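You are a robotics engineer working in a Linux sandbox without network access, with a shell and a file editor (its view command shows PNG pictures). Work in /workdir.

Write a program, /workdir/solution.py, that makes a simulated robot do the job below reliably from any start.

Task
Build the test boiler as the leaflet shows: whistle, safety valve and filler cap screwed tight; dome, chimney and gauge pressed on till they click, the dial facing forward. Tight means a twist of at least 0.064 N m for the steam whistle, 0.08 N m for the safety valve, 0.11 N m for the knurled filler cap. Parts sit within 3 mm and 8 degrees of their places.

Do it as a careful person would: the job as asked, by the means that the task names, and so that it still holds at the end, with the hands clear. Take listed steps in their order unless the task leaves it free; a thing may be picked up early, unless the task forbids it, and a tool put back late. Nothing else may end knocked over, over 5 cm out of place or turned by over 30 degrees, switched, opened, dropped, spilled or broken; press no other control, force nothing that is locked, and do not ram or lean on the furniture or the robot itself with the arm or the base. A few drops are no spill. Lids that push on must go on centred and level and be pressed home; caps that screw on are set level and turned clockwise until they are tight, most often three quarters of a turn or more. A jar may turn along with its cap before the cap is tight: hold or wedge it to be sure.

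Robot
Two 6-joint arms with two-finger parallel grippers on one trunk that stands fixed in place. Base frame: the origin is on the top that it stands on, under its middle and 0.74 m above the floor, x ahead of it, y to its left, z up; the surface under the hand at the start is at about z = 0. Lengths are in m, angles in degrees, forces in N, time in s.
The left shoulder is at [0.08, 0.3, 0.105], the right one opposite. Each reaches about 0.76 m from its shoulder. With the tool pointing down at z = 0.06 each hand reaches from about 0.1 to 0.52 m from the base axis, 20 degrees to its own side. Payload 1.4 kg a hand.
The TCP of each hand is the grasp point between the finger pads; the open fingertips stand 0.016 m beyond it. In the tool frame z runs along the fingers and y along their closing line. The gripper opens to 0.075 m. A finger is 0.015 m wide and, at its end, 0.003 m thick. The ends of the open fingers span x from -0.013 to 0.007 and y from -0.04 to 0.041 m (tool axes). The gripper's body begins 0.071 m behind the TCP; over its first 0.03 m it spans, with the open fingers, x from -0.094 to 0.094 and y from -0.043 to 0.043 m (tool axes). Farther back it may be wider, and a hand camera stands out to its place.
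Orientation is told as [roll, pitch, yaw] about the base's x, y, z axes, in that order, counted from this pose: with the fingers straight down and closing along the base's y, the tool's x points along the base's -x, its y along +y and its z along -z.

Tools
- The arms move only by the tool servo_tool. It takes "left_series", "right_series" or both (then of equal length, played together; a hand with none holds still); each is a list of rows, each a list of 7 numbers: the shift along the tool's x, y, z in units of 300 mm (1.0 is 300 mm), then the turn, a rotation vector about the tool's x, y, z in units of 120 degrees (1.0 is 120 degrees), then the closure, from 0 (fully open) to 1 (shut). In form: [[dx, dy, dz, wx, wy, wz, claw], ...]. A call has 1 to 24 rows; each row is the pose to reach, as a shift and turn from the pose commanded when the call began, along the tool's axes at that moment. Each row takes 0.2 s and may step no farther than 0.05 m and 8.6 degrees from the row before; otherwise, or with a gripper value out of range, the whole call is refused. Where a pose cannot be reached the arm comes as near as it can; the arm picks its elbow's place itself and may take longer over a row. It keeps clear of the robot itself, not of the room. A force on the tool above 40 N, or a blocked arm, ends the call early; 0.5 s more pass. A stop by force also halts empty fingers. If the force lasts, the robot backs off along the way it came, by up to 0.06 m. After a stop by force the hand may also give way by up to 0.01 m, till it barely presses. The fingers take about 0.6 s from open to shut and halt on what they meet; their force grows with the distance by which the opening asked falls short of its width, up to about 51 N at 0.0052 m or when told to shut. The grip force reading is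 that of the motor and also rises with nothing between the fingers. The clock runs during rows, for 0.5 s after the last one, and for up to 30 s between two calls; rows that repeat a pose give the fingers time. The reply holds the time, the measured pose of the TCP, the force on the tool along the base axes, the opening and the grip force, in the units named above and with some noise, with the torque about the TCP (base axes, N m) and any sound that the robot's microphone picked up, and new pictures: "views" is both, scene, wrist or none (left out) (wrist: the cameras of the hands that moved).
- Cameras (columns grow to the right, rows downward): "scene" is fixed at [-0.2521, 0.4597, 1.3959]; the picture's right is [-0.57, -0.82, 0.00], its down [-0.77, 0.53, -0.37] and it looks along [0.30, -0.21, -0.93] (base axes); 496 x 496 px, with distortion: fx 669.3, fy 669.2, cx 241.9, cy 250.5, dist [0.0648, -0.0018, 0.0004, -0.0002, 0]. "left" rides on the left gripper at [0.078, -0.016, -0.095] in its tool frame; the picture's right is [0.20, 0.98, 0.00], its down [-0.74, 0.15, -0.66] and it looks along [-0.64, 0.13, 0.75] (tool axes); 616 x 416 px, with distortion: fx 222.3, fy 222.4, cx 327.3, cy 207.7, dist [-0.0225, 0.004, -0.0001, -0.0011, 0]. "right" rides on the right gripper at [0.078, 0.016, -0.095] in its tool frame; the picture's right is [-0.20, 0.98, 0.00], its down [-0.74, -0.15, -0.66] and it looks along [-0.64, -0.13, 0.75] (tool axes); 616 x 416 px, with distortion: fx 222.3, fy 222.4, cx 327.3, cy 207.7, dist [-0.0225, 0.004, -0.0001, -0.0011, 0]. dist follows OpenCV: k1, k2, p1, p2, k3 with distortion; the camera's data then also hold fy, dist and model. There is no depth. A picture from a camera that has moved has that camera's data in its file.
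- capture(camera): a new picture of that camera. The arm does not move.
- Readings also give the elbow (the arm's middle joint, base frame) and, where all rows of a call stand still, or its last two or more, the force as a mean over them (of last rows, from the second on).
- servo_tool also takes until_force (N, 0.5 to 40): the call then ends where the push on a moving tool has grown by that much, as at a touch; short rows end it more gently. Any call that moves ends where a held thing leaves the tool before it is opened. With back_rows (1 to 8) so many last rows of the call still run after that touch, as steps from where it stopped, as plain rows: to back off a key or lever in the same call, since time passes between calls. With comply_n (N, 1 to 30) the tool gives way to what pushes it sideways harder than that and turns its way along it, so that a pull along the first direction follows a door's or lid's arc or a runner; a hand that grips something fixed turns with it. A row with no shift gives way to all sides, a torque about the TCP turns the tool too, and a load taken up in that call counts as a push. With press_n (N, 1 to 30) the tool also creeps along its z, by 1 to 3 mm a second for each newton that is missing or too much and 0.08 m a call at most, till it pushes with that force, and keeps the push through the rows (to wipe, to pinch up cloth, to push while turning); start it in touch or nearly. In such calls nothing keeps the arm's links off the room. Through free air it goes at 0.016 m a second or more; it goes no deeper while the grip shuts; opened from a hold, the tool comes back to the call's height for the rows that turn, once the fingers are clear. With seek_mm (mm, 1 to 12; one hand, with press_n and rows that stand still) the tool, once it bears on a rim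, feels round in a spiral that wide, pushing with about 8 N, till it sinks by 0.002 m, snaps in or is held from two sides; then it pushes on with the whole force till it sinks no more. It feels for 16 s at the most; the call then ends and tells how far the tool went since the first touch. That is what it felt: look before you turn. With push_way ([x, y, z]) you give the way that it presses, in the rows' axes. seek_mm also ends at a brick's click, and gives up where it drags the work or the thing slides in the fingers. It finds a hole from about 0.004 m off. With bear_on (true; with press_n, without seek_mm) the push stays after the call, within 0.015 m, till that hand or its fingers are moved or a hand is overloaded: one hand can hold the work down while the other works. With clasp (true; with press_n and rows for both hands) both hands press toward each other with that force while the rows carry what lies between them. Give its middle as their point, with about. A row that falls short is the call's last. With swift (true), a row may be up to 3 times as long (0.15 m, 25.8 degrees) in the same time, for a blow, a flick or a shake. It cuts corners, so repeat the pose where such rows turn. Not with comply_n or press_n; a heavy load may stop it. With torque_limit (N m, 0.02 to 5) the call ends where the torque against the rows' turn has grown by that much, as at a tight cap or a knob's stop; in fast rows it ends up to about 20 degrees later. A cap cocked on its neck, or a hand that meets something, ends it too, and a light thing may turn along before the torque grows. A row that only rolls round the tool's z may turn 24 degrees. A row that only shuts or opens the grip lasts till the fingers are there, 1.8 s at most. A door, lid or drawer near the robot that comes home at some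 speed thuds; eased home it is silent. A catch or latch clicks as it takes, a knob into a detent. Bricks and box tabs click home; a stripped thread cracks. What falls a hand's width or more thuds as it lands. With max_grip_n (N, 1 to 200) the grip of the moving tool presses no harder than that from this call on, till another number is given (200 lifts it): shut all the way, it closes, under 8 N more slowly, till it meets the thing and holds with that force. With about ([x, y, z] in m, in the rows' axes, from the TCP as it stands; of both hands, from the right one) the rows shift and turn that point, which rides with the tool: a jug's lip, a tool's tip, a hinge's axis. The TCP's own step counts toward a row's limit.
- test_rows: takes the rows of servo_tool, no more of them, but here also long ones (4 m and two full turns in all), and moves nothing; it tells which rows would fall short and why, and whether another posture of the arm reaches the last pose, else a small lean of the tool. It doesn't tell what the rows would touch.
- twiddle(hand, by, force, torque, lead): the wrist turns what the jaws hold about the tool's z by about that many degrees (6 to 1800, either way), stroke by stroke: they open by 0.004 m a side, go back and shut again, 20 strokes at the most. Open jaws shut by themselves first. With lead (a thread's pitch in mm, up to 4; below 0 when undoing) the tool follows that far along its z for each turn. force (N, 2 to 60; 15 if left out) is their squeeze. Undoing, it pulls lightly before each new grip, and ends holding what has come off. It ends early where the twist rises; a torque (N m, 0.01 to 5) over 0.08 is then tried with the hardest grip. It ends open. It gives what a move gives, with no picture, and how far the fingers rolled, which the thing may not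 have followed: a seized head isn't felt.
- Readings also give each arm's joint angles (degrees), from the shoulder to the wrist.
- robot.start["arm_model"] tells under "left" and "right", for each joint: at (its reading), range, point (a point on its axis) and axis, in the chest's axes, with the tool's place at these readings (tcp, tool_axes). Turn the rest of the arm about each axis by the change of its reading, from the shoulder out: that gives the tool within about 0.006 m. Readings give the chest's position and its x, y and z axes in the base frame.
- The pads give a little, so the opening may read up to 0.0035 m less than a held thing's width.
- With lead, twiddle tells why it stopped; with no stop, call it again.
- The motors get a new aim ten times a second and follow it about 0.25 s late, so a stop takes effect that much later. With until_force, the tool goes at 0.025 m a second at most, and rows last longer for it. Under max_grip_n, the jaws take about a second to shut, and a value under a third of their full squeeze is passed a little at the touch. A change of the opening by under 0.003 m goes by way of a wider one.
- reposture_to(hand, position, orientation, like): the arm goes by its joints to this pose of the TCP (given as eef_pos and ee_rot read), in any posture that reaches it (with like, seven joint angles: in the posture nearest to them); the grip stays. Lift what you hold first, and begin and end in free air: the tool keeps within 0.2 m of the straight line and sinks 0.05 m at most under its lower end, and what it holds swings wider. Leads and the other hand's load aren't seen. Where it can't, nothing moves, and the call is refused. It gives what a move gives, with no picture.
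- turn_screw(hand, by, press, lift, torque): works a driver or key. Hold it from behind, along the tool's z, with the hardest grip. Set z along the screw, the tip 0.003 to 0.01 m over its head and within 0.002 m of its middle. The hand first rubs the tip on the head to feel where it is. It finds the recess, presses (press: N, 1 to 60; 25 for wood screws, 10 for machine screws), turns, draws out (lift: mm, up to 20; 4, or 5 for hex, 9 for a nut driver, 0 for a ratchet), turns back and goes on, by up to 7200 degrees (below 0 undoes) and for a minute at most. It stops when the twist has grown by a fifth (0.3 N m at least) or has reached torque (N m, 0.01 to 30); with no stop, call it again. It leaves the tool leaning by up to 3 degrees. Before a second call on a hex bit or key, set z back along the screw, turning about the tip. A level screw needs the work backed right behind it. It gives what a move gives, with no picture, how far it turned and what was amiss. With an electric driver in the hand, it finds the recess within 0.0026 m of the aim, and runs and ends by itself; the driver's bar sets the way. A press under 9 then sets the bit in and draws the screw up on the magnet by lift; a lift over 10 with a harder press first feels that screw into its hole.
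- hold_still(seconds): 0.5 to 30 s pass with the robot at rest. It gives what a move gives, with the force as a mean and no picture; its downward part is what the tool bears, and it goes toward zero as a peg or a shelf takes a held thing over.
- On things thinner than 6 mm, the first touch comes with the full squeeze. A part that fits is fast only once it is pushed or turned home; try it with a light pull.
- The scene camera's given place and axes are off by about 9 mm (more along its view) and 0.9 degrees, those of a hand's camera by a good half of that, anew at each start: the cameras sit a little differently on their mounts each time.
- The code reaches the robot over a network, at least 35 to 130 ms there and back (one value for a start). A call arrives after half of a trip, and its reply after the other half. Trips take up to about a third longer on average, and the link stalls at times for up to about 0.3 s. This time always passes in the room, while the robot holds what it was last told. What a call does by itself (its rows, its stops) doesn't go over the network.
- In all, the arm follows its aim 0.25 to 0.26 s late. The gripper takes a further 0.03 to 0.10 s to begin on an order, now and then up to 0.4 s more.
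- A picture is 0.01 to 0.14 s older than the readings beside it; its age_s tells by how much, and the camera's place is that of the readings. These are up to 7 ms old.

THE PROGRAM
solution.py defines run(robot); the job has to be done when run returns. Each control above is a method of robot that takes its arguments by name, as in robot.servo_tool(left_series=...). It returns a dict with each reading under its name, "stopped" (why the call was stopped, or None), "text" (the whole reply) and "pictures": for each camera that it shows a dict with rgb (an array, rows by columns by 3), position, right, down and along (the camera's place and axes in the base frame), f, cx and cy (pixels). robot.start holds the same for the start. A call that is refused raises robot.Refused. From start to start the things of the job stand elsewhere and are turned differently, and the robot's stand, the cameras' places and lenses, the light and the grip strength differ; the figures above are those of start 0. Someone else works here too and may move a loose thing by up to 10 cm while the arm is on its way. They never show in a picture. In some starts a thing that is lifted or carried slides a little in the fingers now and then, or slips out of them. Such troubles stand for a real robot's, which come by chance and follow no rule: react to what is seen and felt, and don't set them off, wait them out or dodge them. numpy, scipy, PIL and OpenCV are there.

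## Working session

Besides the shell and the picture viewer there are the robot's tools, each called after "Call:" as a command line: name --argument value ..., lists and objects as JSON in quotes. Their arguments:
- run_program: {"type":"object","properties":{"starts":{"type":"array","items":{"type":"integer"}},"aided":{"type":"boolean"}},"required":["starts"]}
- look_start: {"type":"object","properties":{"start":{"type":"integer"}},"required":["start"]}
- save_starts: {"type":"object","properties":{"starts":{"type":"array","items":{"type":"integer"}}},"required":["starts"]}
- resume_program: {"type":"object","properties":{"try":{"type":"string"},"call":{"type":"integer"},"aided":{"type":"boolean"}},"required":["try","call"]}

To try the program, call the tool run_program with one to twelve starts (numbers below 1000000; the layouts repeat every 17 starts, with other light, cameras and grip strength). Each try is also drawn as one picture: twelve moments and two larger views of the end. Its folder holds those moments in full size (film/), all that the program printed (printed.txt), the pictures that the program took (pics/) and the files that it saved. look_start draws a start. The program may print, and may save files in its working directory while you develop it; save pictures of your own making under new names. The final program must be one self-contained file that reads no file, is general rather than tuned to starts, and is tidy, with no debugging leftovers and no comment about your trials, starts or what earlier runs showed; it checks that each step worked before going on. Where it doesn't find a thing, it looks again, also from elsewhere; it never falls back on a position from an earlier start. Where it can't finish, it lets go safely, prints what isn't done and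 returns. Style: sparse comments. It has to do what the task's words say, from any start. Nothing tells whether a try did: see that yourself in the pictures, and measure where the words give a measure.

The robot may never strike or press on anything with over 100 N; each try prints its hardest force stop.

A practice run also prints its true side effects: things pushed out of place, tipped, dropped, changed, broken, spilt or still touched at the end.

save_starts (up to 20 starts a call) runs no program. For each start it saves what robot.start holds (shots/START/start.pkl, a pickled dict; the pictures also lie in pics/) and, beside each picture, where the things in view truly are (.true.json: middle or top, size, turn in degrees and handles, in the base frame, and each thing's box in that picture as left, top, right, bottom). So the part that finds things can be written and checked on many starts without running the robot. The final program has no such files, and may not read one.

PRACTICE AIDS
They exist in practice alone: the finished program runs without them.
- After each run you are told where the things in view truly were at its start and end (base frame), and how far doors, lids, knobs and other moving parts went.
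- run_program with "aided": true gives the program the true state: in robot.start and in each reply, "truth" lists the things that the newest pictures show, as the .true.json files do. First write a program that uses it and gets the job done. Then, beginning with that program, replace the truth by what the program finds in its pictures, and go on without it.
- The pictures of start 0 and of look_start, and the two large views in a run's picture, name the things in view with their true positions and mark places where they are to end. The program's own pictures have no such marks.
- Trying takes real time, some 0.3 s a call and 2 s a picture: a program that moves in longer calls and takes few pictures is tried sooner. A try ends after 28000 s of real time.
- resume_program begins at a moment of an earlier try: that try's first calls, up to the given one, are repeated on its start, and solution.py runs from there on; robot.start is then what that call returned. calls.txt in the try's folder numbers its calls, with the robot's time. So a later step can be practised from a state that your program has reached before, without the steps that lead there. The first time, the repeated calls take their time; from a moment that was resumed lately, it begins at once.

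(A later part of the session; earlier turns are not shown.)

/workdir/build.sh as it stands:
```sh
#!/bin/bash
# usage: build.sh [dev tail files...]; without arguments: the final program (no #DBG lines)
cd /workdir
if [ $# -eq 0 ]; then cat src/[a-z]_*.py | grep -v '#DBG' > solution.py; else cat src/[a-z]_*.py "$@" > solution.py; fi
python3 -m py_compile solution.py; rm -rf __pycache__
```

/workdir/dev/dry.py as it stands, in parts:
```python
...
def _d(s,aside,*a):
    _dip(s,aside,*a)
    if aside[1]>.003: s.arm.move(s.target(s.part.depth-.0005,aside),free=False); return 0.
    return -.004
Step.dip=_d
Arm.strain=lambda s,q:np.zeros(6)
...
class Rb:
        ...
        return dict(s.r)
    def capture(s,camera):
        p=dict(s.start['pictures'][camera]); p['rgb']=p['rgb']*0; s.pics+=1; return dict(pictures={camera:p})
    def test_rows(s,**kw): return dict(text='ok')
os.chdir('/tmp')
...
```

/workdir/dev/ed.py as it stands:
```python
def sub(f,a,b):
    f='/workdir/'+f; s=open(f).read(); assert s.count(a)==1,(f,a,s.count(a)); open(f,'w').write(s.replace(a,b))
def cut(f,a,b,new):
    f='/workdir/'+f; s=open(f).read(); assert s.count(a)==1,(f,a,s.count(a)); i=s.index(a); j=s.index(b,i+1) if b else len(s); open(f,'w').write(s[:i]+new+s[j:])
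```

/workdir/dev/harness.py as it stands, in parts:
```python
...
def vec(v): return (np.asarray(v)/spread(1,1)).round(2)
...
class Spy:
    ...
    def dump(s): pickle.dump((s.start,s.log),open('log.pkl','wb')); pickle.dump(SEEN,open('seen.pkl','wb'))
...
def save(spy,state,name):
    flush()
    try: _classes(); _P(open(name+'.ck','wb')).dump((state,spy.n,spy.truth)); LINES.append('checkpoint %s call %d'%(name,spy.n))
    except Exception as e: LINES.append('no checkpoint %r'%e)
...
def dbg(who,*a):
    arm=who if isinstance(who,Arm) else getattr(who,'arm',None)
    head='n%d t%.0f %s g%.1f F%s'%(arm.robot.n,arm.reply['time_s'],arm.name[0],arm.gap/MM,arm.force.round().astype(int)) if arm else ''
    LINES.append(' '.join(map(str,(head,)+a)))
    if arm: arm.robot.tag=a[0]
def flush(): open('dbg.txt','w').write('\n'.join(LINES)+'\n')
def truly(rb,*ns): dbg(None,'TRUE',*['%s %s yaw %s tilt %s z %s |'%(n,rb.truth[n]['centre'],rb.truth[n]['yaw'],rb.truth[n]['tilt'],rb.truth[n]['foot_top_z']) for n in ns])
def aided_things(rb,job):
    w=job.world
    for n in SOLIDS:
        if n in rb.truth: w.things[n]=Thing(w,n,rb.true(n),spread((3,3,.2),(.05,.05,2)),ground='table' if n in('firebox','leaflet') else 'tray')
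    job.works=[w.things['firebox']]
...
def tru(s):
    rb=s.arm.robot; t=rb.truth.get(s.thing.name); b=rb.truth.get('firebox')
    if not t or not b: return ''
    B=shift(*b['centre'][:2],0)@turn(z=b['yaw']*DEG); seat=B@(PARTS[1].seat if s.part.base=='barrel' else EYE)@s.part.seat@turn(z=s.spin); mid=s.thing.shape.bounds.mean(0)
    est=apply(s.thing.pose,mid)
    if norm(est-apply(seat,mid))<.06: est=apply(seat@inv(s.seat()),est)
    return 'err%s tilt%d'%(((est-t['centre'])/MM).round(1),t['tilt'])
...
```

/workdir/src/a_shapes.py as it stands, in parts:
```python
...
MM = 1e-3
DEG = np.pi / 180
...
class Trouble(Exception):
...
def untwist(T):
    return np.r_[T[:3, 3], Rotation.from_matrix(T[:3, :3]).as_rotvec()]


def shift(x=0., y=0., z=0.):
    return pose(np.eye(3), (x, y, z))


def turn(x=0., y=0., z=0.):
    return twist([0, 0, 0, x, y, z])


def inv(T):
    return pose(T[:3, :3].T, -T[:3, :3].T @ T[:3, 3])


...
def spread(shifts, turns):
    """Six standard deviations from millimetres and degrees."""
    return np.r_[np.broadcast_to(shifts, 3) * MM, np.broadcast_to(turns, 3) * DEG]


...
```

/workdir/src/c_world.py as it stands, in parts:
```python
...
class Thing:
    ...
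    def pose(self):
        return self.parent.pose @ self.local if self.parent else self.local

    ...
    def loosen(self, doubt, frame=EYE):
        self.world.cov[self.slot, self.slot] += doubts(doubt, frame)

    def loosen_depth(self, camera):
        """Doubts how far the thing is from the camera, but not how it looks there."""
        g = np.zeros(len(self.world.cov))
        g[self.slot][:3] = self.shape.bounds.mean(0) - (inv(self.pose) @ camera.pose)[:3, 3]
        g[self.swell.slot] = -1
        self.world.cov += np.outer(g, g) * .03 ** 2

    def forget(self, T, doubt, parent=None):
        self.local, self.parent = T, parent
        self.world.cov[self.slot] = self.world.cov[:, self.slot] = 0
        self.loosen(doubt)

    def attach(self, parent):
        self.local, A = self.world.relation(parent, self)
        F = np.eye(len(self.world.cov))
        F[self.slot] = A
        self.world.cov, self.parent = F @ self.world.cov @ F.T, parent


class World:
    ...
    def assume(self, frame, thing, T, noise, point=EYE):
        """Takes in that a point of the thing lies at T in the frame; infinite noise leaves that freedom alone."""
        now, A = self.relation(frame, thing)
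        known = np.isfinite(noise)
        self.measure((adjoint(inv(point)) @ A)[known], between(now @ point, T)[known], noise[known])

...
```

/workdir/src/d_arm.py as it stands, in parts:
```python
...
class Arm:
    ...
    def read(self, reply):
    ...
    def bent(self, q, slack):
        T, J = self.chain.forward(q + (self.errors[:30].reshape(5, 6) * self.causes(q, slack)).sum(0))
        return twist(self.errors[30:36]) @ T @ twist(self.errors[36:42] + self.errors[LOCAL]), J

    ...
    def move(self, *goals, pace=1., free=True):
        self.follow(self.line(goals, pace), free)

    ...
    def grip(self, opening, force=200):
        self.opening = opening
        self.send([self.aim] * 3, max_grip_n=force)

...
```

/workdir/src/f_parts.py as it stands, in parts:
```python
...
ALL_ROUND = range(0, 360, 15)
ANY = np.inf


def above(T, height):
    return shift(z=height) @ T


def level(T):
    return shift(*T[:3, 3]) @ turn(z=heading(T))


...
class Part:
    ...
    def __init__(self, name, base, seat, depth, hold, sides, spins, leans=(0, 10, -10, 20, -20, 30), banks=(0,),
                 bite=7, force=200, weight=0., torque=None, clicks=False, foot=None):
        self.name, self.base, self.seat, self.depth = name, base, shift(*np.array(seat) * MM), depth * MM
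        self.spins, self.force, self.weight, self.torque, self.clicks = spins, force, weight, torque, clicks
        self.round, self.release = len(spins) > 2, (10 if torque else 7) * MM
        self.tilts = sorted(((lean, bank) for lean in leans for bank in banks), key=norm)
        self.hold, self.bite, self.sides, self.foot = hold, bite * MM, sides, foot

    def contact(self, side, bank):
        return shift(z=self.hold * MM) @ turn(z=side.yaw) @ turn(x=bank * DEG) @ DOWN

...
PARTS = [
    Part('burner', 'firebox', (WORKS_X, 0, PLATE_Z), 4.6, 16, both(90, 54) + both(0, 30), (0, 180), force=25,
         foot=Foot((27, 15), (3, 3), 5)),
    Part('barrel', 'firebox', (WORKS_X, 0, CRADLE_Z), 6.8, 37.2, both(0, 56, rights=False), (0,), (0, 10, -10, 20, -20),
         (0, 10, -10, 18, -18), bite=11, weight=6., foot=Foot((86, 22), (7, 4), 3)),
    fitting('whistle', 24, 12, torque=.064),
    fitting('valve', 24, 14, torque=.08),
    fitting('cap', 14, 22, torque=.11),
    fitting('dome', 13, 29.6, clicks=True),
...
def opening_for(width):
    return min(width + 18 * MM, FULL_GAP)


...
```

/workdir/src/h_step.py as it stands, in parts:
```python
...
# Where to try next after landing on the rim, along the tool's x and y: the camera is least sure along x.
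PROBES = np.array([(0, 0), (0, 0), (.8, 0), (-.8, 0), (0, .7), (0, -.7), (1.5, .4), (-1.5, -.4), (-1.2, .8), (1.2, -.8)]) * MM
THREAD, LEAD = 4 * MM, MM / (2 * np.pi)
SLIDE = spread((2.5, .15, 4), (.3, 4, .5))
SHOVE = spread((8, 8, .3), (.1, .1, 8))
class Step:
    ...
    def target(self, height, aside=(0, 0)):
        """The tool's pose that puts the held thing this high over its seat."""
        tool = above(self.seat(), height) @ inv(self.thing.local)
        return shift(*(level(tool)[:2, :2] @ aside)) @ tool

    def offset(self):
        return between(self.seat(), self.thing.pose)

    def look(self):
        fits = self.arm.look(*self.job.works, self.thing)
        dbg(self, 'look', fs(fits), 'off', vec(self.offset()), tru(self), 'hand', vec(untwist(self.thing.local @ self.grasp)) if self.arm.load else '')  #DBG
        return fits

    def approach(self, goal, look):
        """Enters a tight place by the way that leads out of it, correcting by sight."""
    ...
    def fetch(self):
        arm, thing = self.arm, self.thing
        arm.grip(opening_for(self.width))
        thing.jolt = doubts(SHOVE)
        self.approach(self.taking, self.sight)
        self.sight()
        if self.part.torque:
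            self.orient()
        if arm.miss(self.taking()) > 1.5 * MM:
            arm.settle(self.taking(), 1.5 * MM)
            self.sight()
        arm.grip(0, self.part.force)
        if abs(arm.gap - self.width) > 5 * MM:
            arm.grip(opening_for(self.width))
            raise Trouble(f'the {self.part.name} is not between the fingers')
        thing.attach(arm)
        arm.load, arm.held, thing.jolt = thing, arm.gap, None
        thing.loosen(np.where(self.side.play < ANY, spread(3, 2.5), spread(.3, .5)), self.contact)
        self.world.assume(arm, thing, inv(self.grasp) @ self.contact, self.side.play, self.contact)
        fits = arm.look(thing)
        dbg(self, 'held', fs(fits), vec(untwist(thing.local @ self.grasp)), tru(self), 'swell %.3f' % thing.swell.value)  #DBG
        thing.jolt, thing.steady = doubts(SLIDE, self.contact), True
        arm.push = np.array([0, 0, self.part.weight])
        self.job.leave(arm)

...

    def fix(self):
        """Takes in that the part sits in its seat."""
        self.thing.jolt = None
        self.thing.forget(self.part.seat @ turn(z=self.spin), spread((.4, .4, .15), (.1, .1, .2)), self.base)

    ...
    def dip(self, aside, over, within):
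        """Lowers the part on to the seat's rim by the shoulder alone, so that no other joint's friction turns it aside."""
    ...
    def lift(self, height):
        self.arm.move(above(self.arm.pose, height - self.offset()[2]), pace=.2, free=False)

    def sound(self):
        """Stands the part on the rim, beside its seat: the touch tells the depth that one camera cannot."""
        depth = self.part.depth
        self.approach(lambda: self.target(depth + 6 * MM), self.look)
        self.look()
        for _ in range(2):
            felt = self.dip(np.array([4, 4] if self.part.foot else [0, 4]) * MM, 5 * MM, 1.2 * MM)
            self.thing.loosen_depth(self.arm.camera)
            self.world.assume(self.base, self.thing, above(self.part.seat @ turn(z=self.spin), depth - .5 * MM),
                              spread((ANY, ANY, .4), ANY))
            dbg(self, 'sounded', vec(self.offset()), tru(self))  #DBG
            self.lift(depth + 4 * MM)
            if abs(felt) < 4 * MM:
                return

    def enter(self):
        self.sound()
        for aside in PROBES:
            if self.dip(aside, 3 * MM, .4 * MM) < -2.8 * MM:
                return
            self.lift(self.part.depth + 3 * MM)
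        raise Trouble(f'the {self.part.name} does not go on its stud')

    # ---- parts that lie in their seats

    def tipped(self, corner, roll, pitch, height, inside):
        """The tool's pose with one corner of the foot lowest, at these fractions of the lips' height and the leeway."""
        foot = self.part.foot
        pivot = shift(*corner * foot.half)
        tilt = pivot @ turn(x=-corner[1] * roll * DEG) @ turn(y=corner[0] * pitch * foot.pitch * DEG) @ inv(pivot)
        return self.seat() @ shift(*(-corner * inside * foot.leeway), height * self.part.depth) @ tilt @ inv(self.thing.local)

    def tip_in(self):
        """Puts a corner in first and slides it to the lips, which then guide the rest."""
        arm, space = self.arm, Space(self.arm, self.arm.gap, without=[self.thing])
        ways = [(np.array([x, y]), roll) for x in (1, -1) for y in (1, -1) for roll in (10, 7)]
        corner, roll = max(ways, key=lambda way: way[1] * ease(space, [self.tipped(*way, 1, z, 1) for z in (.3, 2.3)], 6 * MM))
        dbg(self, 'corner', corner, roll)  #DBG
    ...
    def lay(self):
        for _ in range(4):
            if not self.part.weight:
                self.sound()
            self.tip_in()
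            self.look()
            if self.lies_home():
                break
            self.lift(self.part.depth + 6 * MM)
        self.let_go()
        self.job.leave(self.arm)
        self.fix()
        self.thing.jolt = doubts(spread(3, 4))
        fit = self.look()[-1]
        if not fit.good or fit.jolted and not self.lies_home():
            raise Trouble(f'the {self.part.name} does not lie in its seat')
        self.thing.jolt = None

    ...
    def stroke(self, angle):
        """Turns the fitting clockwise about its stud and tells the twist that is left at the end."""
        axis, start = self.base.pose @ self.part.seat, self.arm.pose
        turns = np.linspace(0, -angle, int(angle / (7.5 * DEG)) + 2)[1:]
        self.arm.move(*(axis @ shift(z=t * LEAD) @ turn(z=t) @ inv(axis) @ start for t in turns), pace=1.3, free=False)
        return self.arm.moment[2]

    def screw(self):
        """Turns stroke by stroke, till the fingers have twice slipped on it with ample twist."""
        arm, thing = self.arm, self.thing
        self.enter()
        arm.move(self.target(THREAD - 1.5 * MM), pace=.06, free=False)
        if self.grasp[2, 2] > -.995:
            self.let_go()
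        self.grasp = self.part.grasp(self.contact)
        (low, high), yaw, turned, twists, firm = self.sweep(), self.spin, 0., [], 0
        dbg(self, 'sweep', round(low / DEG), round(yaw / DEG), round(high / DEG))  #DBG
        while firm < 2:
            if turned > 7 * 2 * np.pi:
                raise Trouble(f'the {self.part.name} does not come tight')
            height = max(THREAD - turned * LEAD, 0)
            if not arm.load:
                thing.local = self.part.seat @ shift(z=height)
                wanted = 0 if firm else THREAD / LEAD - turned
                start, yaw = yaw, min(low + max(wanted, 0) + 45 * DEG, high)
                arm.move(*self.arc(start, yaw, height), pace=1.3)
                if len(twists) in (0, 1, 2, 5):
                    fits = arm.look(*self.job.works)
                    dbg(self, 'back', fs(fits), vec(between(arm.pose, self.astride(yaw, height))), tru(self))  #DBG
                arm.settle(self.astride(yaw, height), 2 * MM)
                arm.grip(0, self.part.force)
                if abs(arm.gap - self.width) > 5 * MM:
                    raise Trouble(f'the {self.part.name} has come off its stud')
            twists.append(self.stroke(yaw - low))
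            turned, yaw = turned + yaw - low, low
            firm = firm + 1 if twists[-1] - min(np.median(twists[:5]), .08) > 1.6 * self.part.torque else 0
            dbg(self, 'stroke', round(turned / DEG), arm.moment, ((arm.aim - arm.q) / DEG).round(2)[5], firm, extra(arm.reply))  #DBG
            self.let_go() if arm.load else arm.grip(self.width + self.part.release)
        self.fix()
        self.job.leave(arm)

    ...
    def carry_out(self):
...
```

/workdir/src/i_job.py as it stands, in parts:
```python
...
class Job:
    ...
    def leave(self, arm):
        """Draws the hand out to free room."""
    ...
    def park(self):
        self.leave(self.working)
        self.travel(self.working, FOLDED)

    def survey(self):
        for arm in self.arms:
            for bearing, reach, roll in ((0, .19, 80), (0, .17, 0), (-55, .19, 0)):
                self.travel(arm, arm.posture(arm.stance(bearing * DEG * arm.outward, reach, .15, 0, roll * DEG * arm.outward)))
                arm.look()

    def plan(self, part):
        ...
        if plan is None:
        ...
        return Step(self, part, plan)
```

```bash
cd /workdir
cat > /tmp/e.py <<'E'
exec(open('/workdir/dev/ed.py').read())
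f='src/f_parts.py'
sub(f,"bite=7, force=200, weight=0., torque=None, clicks=False, foot=None):","bite=7, force=200, weight=0., torque=None, pitch=0., clicks=False, foot=None):")
sub(f,"        self.hold, self.bite, self.sides, self.foot = hold, bite * MM, sides, foot\n","""        self.hold, self.bite, self.sides, self.foot = hold, bite * MM, sides, foot
        self.lead, self.thread = pitch * MM / (2 * np.pi), TURNS * pitch * MM
        self.free = 8 * MM - self.thread if torque else 5 * MM
""")
sub(f,"ANY = np.inf\n","ANY = np.inf\nTURNS = 4\n")
sub(f,"torque=.064)","torque=.064, pitch=1.)")
sub(f,"torque=.08)","torque=.08, pitch=1.25)")
sub(f,"torque=.11)","torque=.11, pitch=1.5, force=40)")
f='src/h_step.py'
sub(f,"THREAD, LEAD = 4 * MM, MM / (2 * np.pi)\n","")
sub(f,"(-1.2, .8), (1.2, -.8)]) * MM","(0, 1.5), (0, -1.5),\n                   (-1.2, .8), (1.2, -.8), (0, 0)]) * MM")
cut(f,"    def sound(self):","    # ---- parts that lie",'''    def sound(self):
        """Stands the part on the rim, beside its seat: the touch tells the depth that one camera cannot."""
        depth = self.part.depth
        for _ in range(2):
            felt = self.dip(np.array([4, 4] if self.part.foot else [0, 4.5]) * MM, 5 * MM, 1.2 * MM)
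            self.thing.loosen_depth(self.arm.camera)
            self.world.assume(self.base, self.thing, above(self.part.seat @ turn(z=self.spin), depth - .5 * MM),
                              spread((ANY, ANY, .4), ANY))
            dbg(self, 'sounded', vec(self.offset()), tru(self))  #DBG
            touch = self.arm.q
            self.lift(depth + 4 * MM)
            if abs(felt) < 4 * MM:
                break
        return touch

    def bring(self):
        self.approach(lambda: self.target(self.part.depth + 6 * MM), self.look)
        self.look()

    def sunk(self, touch):
        """How far the held thing is below where it was at these joint angles."""
        return (self.arm.bent(touch, self.arm.slack)[0] @ self.thing.local)[2, 3] - self.thing.pose[2, 3]

    def enter(self):
        """Lowers the fitting till it sinks farther than where it stood on the top of its stud."""
        self.bring()
        touches = [self.sound()]
        for aside in PROBES:
            self.dip(aside, 3 * MM, .4 * MM)
            dbg(self, 'sunk', np.array([self.sunk(t) for t in touches]) / MM)  #DBG
            if max(map(self.sunk, touches)) > .4 * self.part.free:
                return
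            touches.append(self.arm.q)
            self.lift(self.part.depth + 3 * MM)
        raise Trouble(f'the {self.part.name} does not go on its stud')

''')
sub(f,"            if not self.part.weight:\n                self.sound()","            if not self.part.weight:\n                self.bring()\n                self.sound()")
sub(f,"shift(z=t * LEAD)","shift(z=t * self.part.lead)")
sub(f,"self.target(THREAD - 1.5 * MM)","self.target(self.part.thread - 1.5 * MM)")
sub(f,"max(THREAD - turned * LEAD, 0)","max(self.part.thread - turned * self.part.lead, 0)")
sub(f,"THREAD / LEAD - turned","TURNS * 2 * np.pi - turned")
sub(f,"> 1.6 * self.part.torque","> 1.35 * self.part.torque")
sub(f,"        thing.attach(arm)\n","        self.home = level(thing.pose)\n        thing.attach(arm)\n")
sub(f,"    def fix(self):",'''    def put_back(self):
        arm, thing = self.arm, self.thing
        self.job.leave(arm)
        self.approach(lambda: above(self.home, 3 * MM) @ inv(thing.local), lambda: None)
        arm.push = np.zeros(3)
        arm.move(above(self.home, -MM) @ inv(thing.local), pace=.1, free=False)
        thing.attach(None)
        arm.load, thing.steady = None, False
        thing.loosen(spread(2, 2))
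        arm.grip(opening_for(self.width))

    def fix(self):''')
E
python3 /tmp/e.py; cat > dev/x12.py <<'E'
def run(robot):
    t0=time.time(); rb=Spy(robot); job=Job(rb)
    try:
        job.survey(); aided_things(rb,job); save(rb,(job,None),'surveyed')
        for part in PARTS:
            s=None
            try:
                s=job.plan(part); dbg(s,'PLAN',part.name,vec(untwist(s.grasp)),s.spin/DEG,'real %.0f'%(time.time()-t0))
                s.carry_out()
            except Trouble as e:
                print('trouble',e); dbg(None,'TROUBLE',e)
                if s:
                    a=s.arm; a.look(); rb.capture(camera='scene'); truly(rb,part.name,'firebox')
                    if a.load and a.gap<a.held-5*MM: a.load=None; a.push=np.zeros(3); s.thing.forget(shift(5,5,0),spread(1,1))
                    if a.load: s.put_back()
                    job.leave(a)
                if part.name=='barrel': break
        job.park()
    except Trouble as e: print('trouble',e)
    finally: rb.dump(); flush(); print('real %.0f cpu %.0f'%(time.time()-t0,time.process_time()))
E
python3 - <<'E'
s=open('/workdir/dev/dry.py').read()
s=s.replace("    return -.004\n","    s.arm.move(s.target(s.part.depth-.004,aside),free=False); return -.004\n")
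s=s.replace("    def capture(s,camera):\n","    def capture(s,camera):\n        if camera=='scene': return {}\n")
open('/workdir/dev/dry.py','w').write(s)
E
./build.sh dev/harness.py dev/x12.py; export OMP_NUM_THREADS=1; (python3 dev/dry.py 0 & python3 dev/dry.py 5; wait) 2>&1 | cut -c1-400
```

```text
real 32 cpu 32
0 dry ok t880 pics 110 ['corner [-1 -1] 10', 'corner [-1 -1] 7', 'sweep -18 92 132', 'sweep -33 47 127', 'sweep 222 302 382'] | n484 t827 l g28.6 F[ 0  0 -1] PLAN gauge [ -1.91   0.    39.
real 32 cpu 32
5 dry ok t891 pics 109 ['corner [1 1] 10', 'corner [1 1] 10', 'sweep 42 122 202', 'sweep 22 62 182', 'sweep 2 62 162'] | n475 t830 r g28.6 F[ 0 -1  0] PLAN gauge [   4.41   -1.91   
```

Call:
run_program --starts '[52,54,55,56,57,58,60,61]' --aided true

```text
start 52: the program ran to its end; ended at 136 s after 82 calls; force stops 0; side effects: none; picture: runs/030_start52/film.png
truly, at the start (base frame, m): ceramic burner middle [0.133, 0.445, 0.012], turned -90.0 degrees; copper boiler barrel middle [0.207, 0.495, 0.042], turned -90.0 degrees; steam whistle middle [0.137, -0.039, 0.024], turned -90.0 degrees; safety valve middle [0.137, -0.105, 0.02], turned -90.0 degrees; knurled filler cap middle [0.137, -0.171, 0.014], turned -90.0 degrees; brass steam dome middle [0.213, -0.039, 0.018], turned -90.0 degrees; black chimney middle [0.213, -0.105, 0.04], turned -90.0 degrees; pressure gauge middle [0.213, -0.171, 0.027], turned -90.0 degrees; boiler leaflet middle [0.452, 0.172, 0.133], turned -80.0 degrees; boiler firebox middle [0.185, 0.195, 0.03], turned -90.0 degrees; shallow cream tray middle [0.175, 0.495, 0.007], turned -90.0 degrees; shallow white tray middle [0.175, -0.105, 0.007], turned -90.0 degrees; yellow duster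 middle [0.562, 0.524, 0.019], its own corners [[0.654, 0.587, 0.015], [0.647, 0.48, 0.003], [0.454, 0.465, 0.005], [0.603, 0.625, 0.015]], 30% lying open; blue sock middle [0.4, 0.669, 0.003], its own corners (two of the hem, then the upper outer ends) [[0.219, 0.713, 0.006], [0.394, 0.585, 0.002], [0.594, 0.684, 0.003], [0.557, 0.75, 0.006]], the middle of its top edge [0.372, 0.681, 0.002], 100% lying open
truly, at the end (base frame, m): ceramic burner middle [0.185, 0.205, 0.02], turned 90.0 degrees; copper boiler barrel middle [0.22, 0.495, 0.042], turned -96.0 degrees; steam whistle middle [0.137, -0.039, 0.024], turned -90.0 degrees; safety valve middle [0.137, -0.105, 0.02], turned -90.0 degrees; knurled filler cap middle [0.137, -0.171, 0.014], turned -90.0 degrees; brass steam dome middle [0.213, -0.039, 0.018], turned -90.0 degrees; black chimney middle [0.213, -0.105, 0.04], turned -90.0 degrees; pressure gauge middle [0.213, -0.171, 0.027], turned -90.0 degrees; boiler leaflet middle [0.452, 0.172, 0.133], turned -80.0 degrees; boiler firebox middle [0.185, 0.195, 0.03], turned -90.0 degrees; shallow white tray middle [0.175, -0.105, 0.007], turned -90.0 degrees; shallow cream tray middle [0.175, 0.495, 0.007], turned -90.0 degrees
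trouble the barrel is not where it was
real 249 cpu 13

start 54: the program ran to its end; ended at 1444 s after 674 calls; force stops 0; side effects: none; picture: runs/030_start54/film.png
truly, at the start (base frame, m): ceramic burner middle [0.133, 0.445, 0.012], turned -90.0 degrees; copper boiler barrel middle [0.207, 0.495, 0.042], turned -90.0 degrees; steam whistle middle [0.137, -0.039, 0.024], turned -90.0 degrees; safety valve middle [0.137, -0.105, 0.02], turned -90.0 degrees; knurled filler cap middle [0.137, -0.171, 0.014], turned -90.0 degrees; brass steam dome middle [0.213, -0.039, 0.018], turned -90.0 degrees; black chimney middle [0.213, -0.105, 0.04], turned -90.0 degrees; pressure gauge middle [0.213, -0.171, 0.027], turned -90.0 degrees; boiler leaflet middle [0.405, 0.199, 0.133], turned -88.0 degrees; boiler firebox middle [0.185, 0.195, 0.03], turned -90.0 degrees; shallow cream tray middle [0.175, 0.495, 0.007], turned -90.0 degrees; shallow white tray middle [0.175, -0.105, 0.007], turned -90.0 degrees; yellow duster middle [0.562, 0.524, 0.019], its own corners [[0.654, 0.587, 0.015], [0.647, 0.48, 0.003], [0.454, 0.465, 0.005], [0.603, 0.625, 0.015]], 30% lying open; blue sock middle [0.4, 0.669, 0.003], its own corners (two of the hem, then the upper outer ends) [[0.219, 0.713, 0.006], [0.394, 0.585, 0.002], [0.594, 0.684, 0.003], [0.557, 0.75, 0.006]], the middle of its top edge [0.372, 0.681, 0.002], 100% lying open
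truly, at the end (base frame, m): ceramic burner middle [0.185, 0.206, 0.02], turned 90.0 degrees; copper boiler barrel middle [0.185, 0.205, 0.074], turned -90.0 degrees; steam whistle middle [0.185, 0.249, 0.123], turned -31.0 degrees; safety valve middle [0.185, 0.161, 0.119], turned -63.0 degrees; knurled filler cap middle [0.185, 0.119, 0.113], turned -180.0 degrees; brass steam dome middle [0.185, 0.205, 0.117], turned -31.0 degrees; black chimney middle [0.213, -0.099, 0.04], turned -93.0 degrees; pressure gauge middle [0.155, 0.077, 0.075], turned -90.0 degrees; boiler leaflet middle [0.405, 0.199, 0.133], turned -88.0 degrees; boiler firebox middle [0.185, 0.195, 0.03], turned -90.0 degrees; shallow white tray middle [0.175, -0.105, 0.007], turned -90.0 degrees; shallow cream tray middle [0.175, 0.495, 0.007], turned -90.0 degrees
trouble the chimney does not go on its stud
real 2082 cpu 132

start 55: the program ran to its end; ended at 97 s after 64 calls; force stops 0; side effects: none; picture: runs/030_start55/film.png
truly, at the start (base frame, m): ceramic burner middle [0.133, 0.445, 0.012], turned -90.0 degrees; copper boiler barrel middle [0.207, 0.495, 0.042], turned -90.0 degrees; steam whistle middle [0.137, -0.039, 0.024], turned -90.0 degrees; safety valve middle [0.137, -0.105, 0.02], turned -90.0 degrees; knurled filler cap middle [0.137, -0.171, 0.014], turned -90.0 degrees; brass steam dome middle [0.213, -0.039, 0.018], turned -90.0 degrees; black chimney middle [0.213, -0.105, 0.04], turned -90.0 degrees; pressure gauge middle [0.213, -0.171, 0.027], turned -90.0 degrees; boiler leaflet middle [0.414, 0.161, 0.133], turned -99.0 degrees; boiler firebox middle [0.185, 0.195, 0.03], turned -90.0 degrees; shallow cream tray middle [0.175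, 0.495, 0.007], turned -90.0 degrees; shallow white tray middle [0.175, -0.105, 0.007], turned -90.0 degrees; yellow duster middle [0.562, 0.524, 0.019], its own corners [[0.654, 0.587, 0.015], [0.647, 0.48, 0.003], [0.454, 0.465, 0.005], [0.603, 0.625, 0.015]], 30% lying open; blue sock middle [0.4, 0.669, 0.003], its own corners (two of the hem, then the upper outer ends) [[0.219, 0.713, 0.006], [0.394, 0.585, 0.002], [0.594, 0.684, 0.003], [0.557, 0.75, 0.006]], the middle of its top edge [0.372, 0.681, 0.002], 100% lying open
truly, at the end (base frame, m): ceramic burner middle [0.163, 0.494, 0.012], turned -89.0 degrees; copper boiler barrel middle [0.211, 0.497, 0.042], turned -90.0 degrees; steam whistle middle [0.137, -0.039, 0.024], turned -90.0 degrees; safety valve middle [0.137, -0.105, 0.02], turned -90.0 degrees; knurled filler cap middle [0.137, -0.171, 0.014], turned -90.0 degrees; brass steam dome middle [0.213, -0.039, 0.018], turned -90.0 degrees; black chimney middle [0.213, -0.105, 0.04], turned -90.0 degrees; boiler leaflet middle [0.414, 0.161, 0.133], turned -99.0 degrees; boiler firebox middle [0.185, 0.195, 0.03], turned -90.0 degrees; shallow cream tray middle [0.184, 0.473, 0.007], turned -92.0 degrees; shallow white tray middle [0.175, -0.105, 0.007], turned -90.0 degrees
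trouble the burner is not where it was
trouble the left arm cannot reach its goal
real 186 cpu 13

start 56: the program ran to its end; ended at 1283 s after 611 calls; force stops 1, the hardest at 40 N; side effects: boiler tray b is still touched; picture: runs/030_start56/film.png
truly, at the start (base frame, m): ceramic burner middle [0.135, 0.043, 0.012], turned -92.0 degrees; copper boiler barrel middle [0.211, 0.09, 0.042], turned -92.0 degrees; steam whistle middle [0.167, -0.429, 0.024], turned -112.0 degrees; safety valve middle [0.142, -0.49, 0.02], turned -112.0 degrees; knurled filler cap middle [0.118, -0.551, 0.014], turned -112.0 degrees; brass steam dome middle [0.238, -0.457, 0.018], turned -112.0 degrees; black chimney middle [0.213, -0.518, 0.04], turned -112.0 degrees; pressure gauge middle [0.188, -0.58, 0.027], turned -112.0 degrees; blue sock middle [0.4, 0.269, 0.003], its own corners (two of the hem, then the upper outer ends) [[0.219, 0.313, 0.006], [0.394, 0.185, 0.002], [0.594, 0.284, 0.003], [0.557, 0.35, 0.006]], the middle of its top edge [0.372, 0.281, 0.002], 100% lying open; blue sock middle [0.4, 0.386, 0.003], its own corners (two of the hem, then the upper outer ends) [[0.219, 0.43, 0.006], [0.394, 0.302, 0.002], [0.594, 0.401, 0.003], [0.557, 0.467, 0.006]], the middle of its top edge [0.372, 0.398, 0.002], 100% lying open; shallow white tray middle [0.178, -0.504, 0.007], turned -112.0 degrees; yellow duster middle [0.562, 0.124, 0.019], its own corners [[0.654, 0.187, 0.015], [0.647, 0.08, 0.003], [0.454, 0.065, 0.005], [0.603, 0.225, 0.015]], 30% lying open; shallow cream tray middle [0.179, 0.092, 0.007], turned -92.0 degrees; boiler firebox middle [0.185, -0.205, 0.03], turned -90.0 degrees
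truly, at the end (base frame, m): ceramic burner middle [0.185, -0.194, 0.02], turned -90.0 degrees; copper boiler barrel middle [0.187, -0.224, 0.077], turned -87.0 degrees; steam whistle middle [0.18, -0.176, 0.121], turned -57.0 degrees; safety valve middle [0.185, -0.263, 0.126], turned -28.0 degrees; knurled filler cap middle [0.187, -0.305, 0.127], turned 137.0 degrees; brass steam dome middle [0.239, -0.45, 0.018], turned -112.0 degrees; black chimney middle [0.218, -0.526, 0.04], turned -113.0 degrees; pressure gauge middle [0.188, -0.58, 0.027], turned -112.0 degrees; shallow white tray middle [0.178, -0.504, 0.007], turned -112.0 degrees; boiler firebox middle [0.186, -0.204, 0.03], turned -90.0 degrees; boiler leaflet middle [0.442, -0.242, 0.133], turned -92.0 degrees; blue sock middle [0.4, 0.269, 0.003], its own corners (two of the hem, then the upper outer ends) [[0.219, 0.313, 0.006], [0.394, 0.185, 0.002], [0.594, 0.284, 0.003], [0.557, 0.35, 0.006]], the middle of its top edge [0.372, 0.281, 0.002], 100% lying open; blue sock middle [0.4, 0.386, 0.003], its own corners (two of the hem, then the upper outer ends) [[0.219, 0.43, 0.006], [0.394, 0.302, 0.002], [0.594, 0.401, 0.003], [0.557, 0.467, 0.006]], the middle of its top edge [0.372, 0.398, 0.002], 100% lying open; shallow cream tray middle [0.179, 0.092, 0.007], turned -92.0 degrees
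trouble the right arm cannot reach its goal
trouble the dome does not go on its stud
trouble the chimney does not click
trouble the right arm was stopped
real 1958 cpu 121

start 57: the program ran to its end; ended at 1793 s after 820 calls; force stops 0; side effects: none; picture: runs/030_start57/film.png
truly, at the start (base frame, m): ceramic burner middle [0.133, 0.445, 0.012], turned -90.0 degrees; copper boiler barrel middle [0.207, 0.495, 0.042], turned -90.0 degrees; steam whistle middle [0.137, -0.039, 0.024], turned -90.0 degrees; safety valve middle [0.137, -0.105, 0.02], turned -90.0 degrees; knurled filler cap middle [0.137, -0.171, 0.014], turned -90.0 degrees; brass steam dome middle [0.213, -0.039, 0.018], turned -90.0 degrees; black chimney middle [0.213, -0.105, 0.04], turned -90.0 degrees; pressure gauge middle [0.213, -0.171, 0.027], turned -90.0 degrees; boiler leaflet middle [0.452, 0.176, 0.133], turned -93.0 degrees; boiler firebox middle [0.185, 0.195, 0.03], turned -90.0 degrees; shallow cream tray middle [0.175, 0.495, 0.007], turned -90.0 degrees; shallow white tray middle [0.175, -0.105, 0.007], turned -90.0 degrees; yellow duster middle [0.562, 0.524, 0.019], its own corners [[0.654, 0.587, 0.015], [0.647, 0.48, 0.003], [0.454, 0.465, 0.005], [0.603, 0.625, 0.015]], 30% lying open; blue sock middle [0.4, 0.669, 0.003], its own corners (two of the hem, then the upper outer ends) [[0.219, 0.713, 0.006], [0.394, 0.585, 0.002], [0.594, 0.684, 0.003], [0.557, 0.75, 0.006]], the middle of its top edge [0.372, 0.681, 0.002], 100% lying open
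truly, at the end (base frame, m): ceramic burner middle [0.187, 0.208, 0.02], turned 90.0 degrees; copper boiler barrel middle [0.187, 0.208, 0.074], turned -91.0 degrees; steam whistle middle [0.187, 0.252, 0.123], turned -29.0 degrees; safety valve middle [0.186, 0.164, 0.119], turned -60.0 degrees; knurled filler cap middle [0.186, 0.122, 0.113], turned 180.0 degrees; brass steam dome middle [0.187, 0.208, 0.117], turned -30.0 degrees; black chimney middle [0.274, -0.093, 0.021], turned -76.0 degrees; pressure gauge middle [0.156, 0.08, 0.075], turned -90.0 degrees; boiler leaflet middle [0.452, 0.176, 0.133], turned -93.0 degrees; boiler firebox middle [0.187, 0.197, 0.03], turned -91.0 degrees; shallow cream tray middle [0.175, 0.495, 0.007], turned -90.0 degrees; shallow white tray middle [0.177, -0.105, 0.007], turned -90.0 degrees
trouble the chimney does not go on its stud
real 2681 cpu 164

start 58: the program ran to its end; ended at 1544 s after 712 calls; force stops 0; side effects: none; picture: runs/030_start58/film.png
truly, at the start (base frame, m): ceramic burner middle [0.12, 0.044, 0.012], turned -94.0 degrees; copper boiler barrel middle [0.197, 0.089, 0.042], turned -94.0 degrees; steam whistle middle [0.137, -0.439, 0.024], turned -90.0 degrees; safety valve middle [0.137, -0.505, 0.02], turned -90.0 degrees; knurled filler cap middle [0.137, -0.571, 0.014], turned -90.0 degrees; brass steam dome middle [0.213, -0.439, 0.018], turned -90.0 degrees; black chimney middle [0.213, -0.505, 0.04], turned -90.0 degrees; pressure gauge middle [0.213, -0.571, 0.027], turned -90.0 degrees; blue sock middle [0.4, 0.269, 0.003], its own corners (two of the hem, then the upper outer ends) [[0.219, 0.313, 0.006], [0.394, 0.185, 0.002], [0.594, 0.284, 0.003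], [0.557, 0.35, 0.006]], the middle of its top edge [0.372, 0.281, 0.002], 100% lying open; blue sock middle [0.4, 0.386, 0.003], its own corners (two of the hem, then the upper outer ends) [[0.219, 0.43, 0.006], [0.394, 0.302, 0.002], [0.594, 0.401, 0.003], [0.557, 0.467, 0.006]], the middle of its top edge [0.372, 0.398, 0.002], 100% lying open; shallow white tray middle [0.175, -0.505, 0.007], turned -90.0 degrees; yellow duster middle [0.562, 0.124, 0.019], its own corners [[0.654, 0.187, 0.015], [0.647, 0.08, 0.003], [0.454, 0.065, 0.005], [0.603, 0.225, 0.015]], 30% lying open; shallow cream tray middle [0.166, 0.091, 0.007], turned -94.0 degrees; boiler firebox middle [0.185, -0.205, 0.03], turned -90.0 degrees
truly, at the end (base frame, m): ceramic burner middle [0.185, -0.195, 0.02], turned -90.0 degrees; copper boiler barrel middle [0.188, -0.195, 0.078], turned -88.0 degrees; steam whistle middle [0.175, -0.152, 0.125], turned 48.0 degrees; safety valve middle [0.179, -0.24, 0.122], turned -28.0 degrees; knurled filler cap middle [0.182, -0.282, 0.115], turned -45.0 degrees; brass steam dome middle [0.214, -0.435, 0.018], turned -90.0 degrees; black chimney middle [0.212, -0.5, 0.04], turned -80.0 degrees; pressure gauge middle [0.213, -0.568, 0.027], turned -90.0 degrees; boiler leaflet middle [0.412, -0.232, 0.133], turned -88.0 degrees; boiler firebox middle [0.185, -0.205, 0.03], turned -90.0 degrees; blue sock middle [0.4, 0.269, 0.003], its own corners (two of the hem, then the upper outer ends) [[0.219, 0.313, 0.006], [0.394, 0.185, 0.002], [0.594, 0.284, 0.003], [0.557, 0.35, 0.006]], the middle of its top edge [0.372, 0.281, 0.002], 100% lying open; blue sock middle [0.4, 0.386, 0.003], its own corners (two of the hem, then the upper outer ends)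 [[0.219, 0.43, 0.006], [0.394, 0.302, 0.002], [0.594, 0.401, 0.003], [0.557, 0.467, 0.006]], the middle of its top edge [0.372, 0.398, 0.002], 100% lying open; shallow white tray middle [0.175, -0.505, 0.007], turned -90.0 degrees; shallow cream tray middle [0.166, 0.091, 0.007], turned -94.0 degrees
trouble the dome does not click
trouble the chimney does not go on its stud
trouble the right arm was stopped
real 2220 cpu 135

start 60: the program ran to its end; ended at 1507 s after 705 calls; force stops 0; side effects: none; picture: runs/030_start60/film.png
truly, at the start (base frame, m): ceramic burner middle [0.133, 0.445, 0.012], turned -90.0 degrees; copper boiler barrel middle [0.207, 0.495, 0.042], turned -90.0 degrees; steam whistle middle [0.135, -0.049, 0.024], turned -88.0 degrees; safety valve middle [0.137, -0.115, 0.02], turned -88.0 degrees; knurled filler cap middle [0.139, -0.181, 0.014], turned -88.0 degrees; brass steam dome middle [0.211, -0.047, 0.018], turned -88.0 degrees; black chimney middle [0.213, -0.113, 0.04], turned -88.0 degrees; pressure gauge middle [0.215, -0.179, 0.027], turned -88.0 degrees; boiler leaflet middle [0.413, 0.177, 0.133], turned -99.0 degrees; boiler firebox middle [0.185, 0.195, 0.03], turned -90.0 degrees; shallow cream tray middle [0.175, 0.495, 0.007], turned -90.0 degrees; shallow white tray middle [0.175, -0.114, 0.007], turned -88.0 degrees; yellow duster middle [0.562, 0.524, 0.019], its own corners [[0.654, 0.587, 0.015], [0.647, 0.48, 0.003], [0.454, 0.465, 0.005], [0.603, 0.625, 0.015]], 30% lying open; blue sock middle [0.4, 0.669, 0.003], its own corners (two of the hem, then the upper outer ends) [[0.219, 0.713, 0.006], [0.394, 0.585, 0.002], [0.594, 0.684, 0.003], [0.557, 0.75, 0.006]], the middle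 of its top edge [0.372, 0.681, 0.002], 100% lying open
truly, at the end (base frame, m): copper boiler barrel middle [0.185, 0.205, 0.074], turned -90.0 degrees; steam whistle middle [0.185, 0.249, 0.123], turned 0.0 degrees; safety valve middle [0.185, 0.161, 0.119], turned -75.0 degrees; knurled filler cap middle [0.184, 0.119, 0.113], turned -146.0 degrees; brass steam dome middle [0.185, 0.205, 0.117], turned -75.0 degrees; black chimney middle [0.185, 0.291, 0.139], turned 0.0 degrees; pressure gauge middle [0.213, -0.18, 0.027], turned -88.0 degrees; boiler leaflet middle [0.413, 0.177, 0.133], turned -99.0 degrees; boiler firebox middle [0.185, 0.195, 0.03], turned -90.0 degrees; shallow cream tray middle [0.175, 0.495, 0.007], turned -90.0 degrees; shallow white tray middle [0.175, -0.114, 0.007], turned -88.0 degrees
trouble the gauge does not go on its stud
real 2087 cpu 135

start 61: the program ran to its end; ended at 1274 s after 609 calls; force stops 0; side effects: none; picture: runs/030_start61/film.png
truly, at the start (base frame, m): ceramic burner middle [0.133, 0.045, 0.012], turned -90.0 degrees; copper boiler barrel middle [0.207, 0.095, 0.042], turned -90.0 degrees; steam whistle middle [0.145, -0.462, 0.024], turned -96.0 degrees; safety valve middle [0.139, -0.527, 0.02], turned -96.0 degrees; knurled filler cap middle [0.132, -0.593, 0.014], turned -96.0 degrees; brass steam dome middle [0.221, -0.469, 0.018], turned -96.0 degrees; black chimney middle [0.214, -0.535, 0.04], turned -96.0 degrees; pressure gauge middle [0.208, -0.601, 0.027], turned -96.0 degrees; blue sock middle [0.4, 0.269, 0.003], its own corners (two of the hem, then the upper outer ends) [[0.219, 0.313, 0.006], [0.394, 0.185, 0.002], [0.594, 0.284, 0.003], [0.557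, 0.35, 0.006]], the middle of its top edge [0.372, 0.281, 0.002], 100% lying open; blue sock middle [0.4, 0.386, 0.003], its own corners (two of the hem, then the upper outer ends) [[0.219, 0.43, 0.006], [0.394, 0.302, 0.002], [0.594, 0.401, 0.003], [0.557, 0.467, 0.006]], the middle of its top edge [0.372, 0.398, 0.002], 100% lying open; shallow white tray middle [0.176, -0.531, 0.007], turned -96.0 degrees; yellow duster middle [0.562, 0.124, 0.019], its own corners [[0.654, 0.187, 0.015], [0.647, 0.08, 0.003], [0.454, 0.065, 0.005], [0.603, 0.225, 0.015]], 30% lying open; shallow cream tray middle [0.175, 0.095, 0.007], turned -90.0 degrees; boiler firebox middle [0.185, -0.205, 0.03], turned -90.0 degrees
truly, at the end (base frame, m): ceramic burner middle [0.185, -0.195, 0.02], turned -91.0 degrees; copper boiler barrel middle [0.183, -0.196, 0.077], turned -89.0 degrees; steam whistle middle [0.173, -0.152, 0.125], turned 32.0 degrees; safety valve middle [0.175, -0.24, 0.122], turned -51.0 degrees; knurled filler cap middle [0.176, -0.282, 0.118], turned -52.0 degrees; brass steam dome middle [0.223, -0.464, 0.018], turned -101.0 degrees; black chimney middle [0.213, -0.532, 0.04], turned -96.0 degrees; pressure gauge middle [0.208, -0.6, 0.027], turned -96.0 degrees; boiler leaflet middle [0.441, -0.243, 0.133], turned -104.0 degrees; blue sock middle [0.4, 0.269, 0.003], its own corners (two of the hem, then the upper outer ends) [[0.219, 0.313, 0.006], [0.394, 0.185, 0.002], [0.594, 0.284, 0.003], [0.557, 0.35, 0.006]], the middle of its top edge [0.372, 0.281, 0.002], 100% lying open; blue sock middle [0.4, 0.386, 0.003], its own corners (two of the hem, then the upper outer ends) [[0.219, 0.43, 0.006], [0.394, 0.302, 0.002], [0.594, 0.401, 0.003], [0.557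, 0.467, 0.006]], the middle of its top edge [0.372, 0.398, 0.002], 100% lying open; boiler firebox middle [0.185, -0.205, 0.03], turned -90.0 degrees; shallow cream tray middle [0.175, 0.095, 0.007], turned -90.0 degrees
trouble the cap has come off its stud
trouble the dome is not between the fingers
trouble the chimney does not go on its stud
trouble the right arm was stopped
real 1798 cpu 119
```

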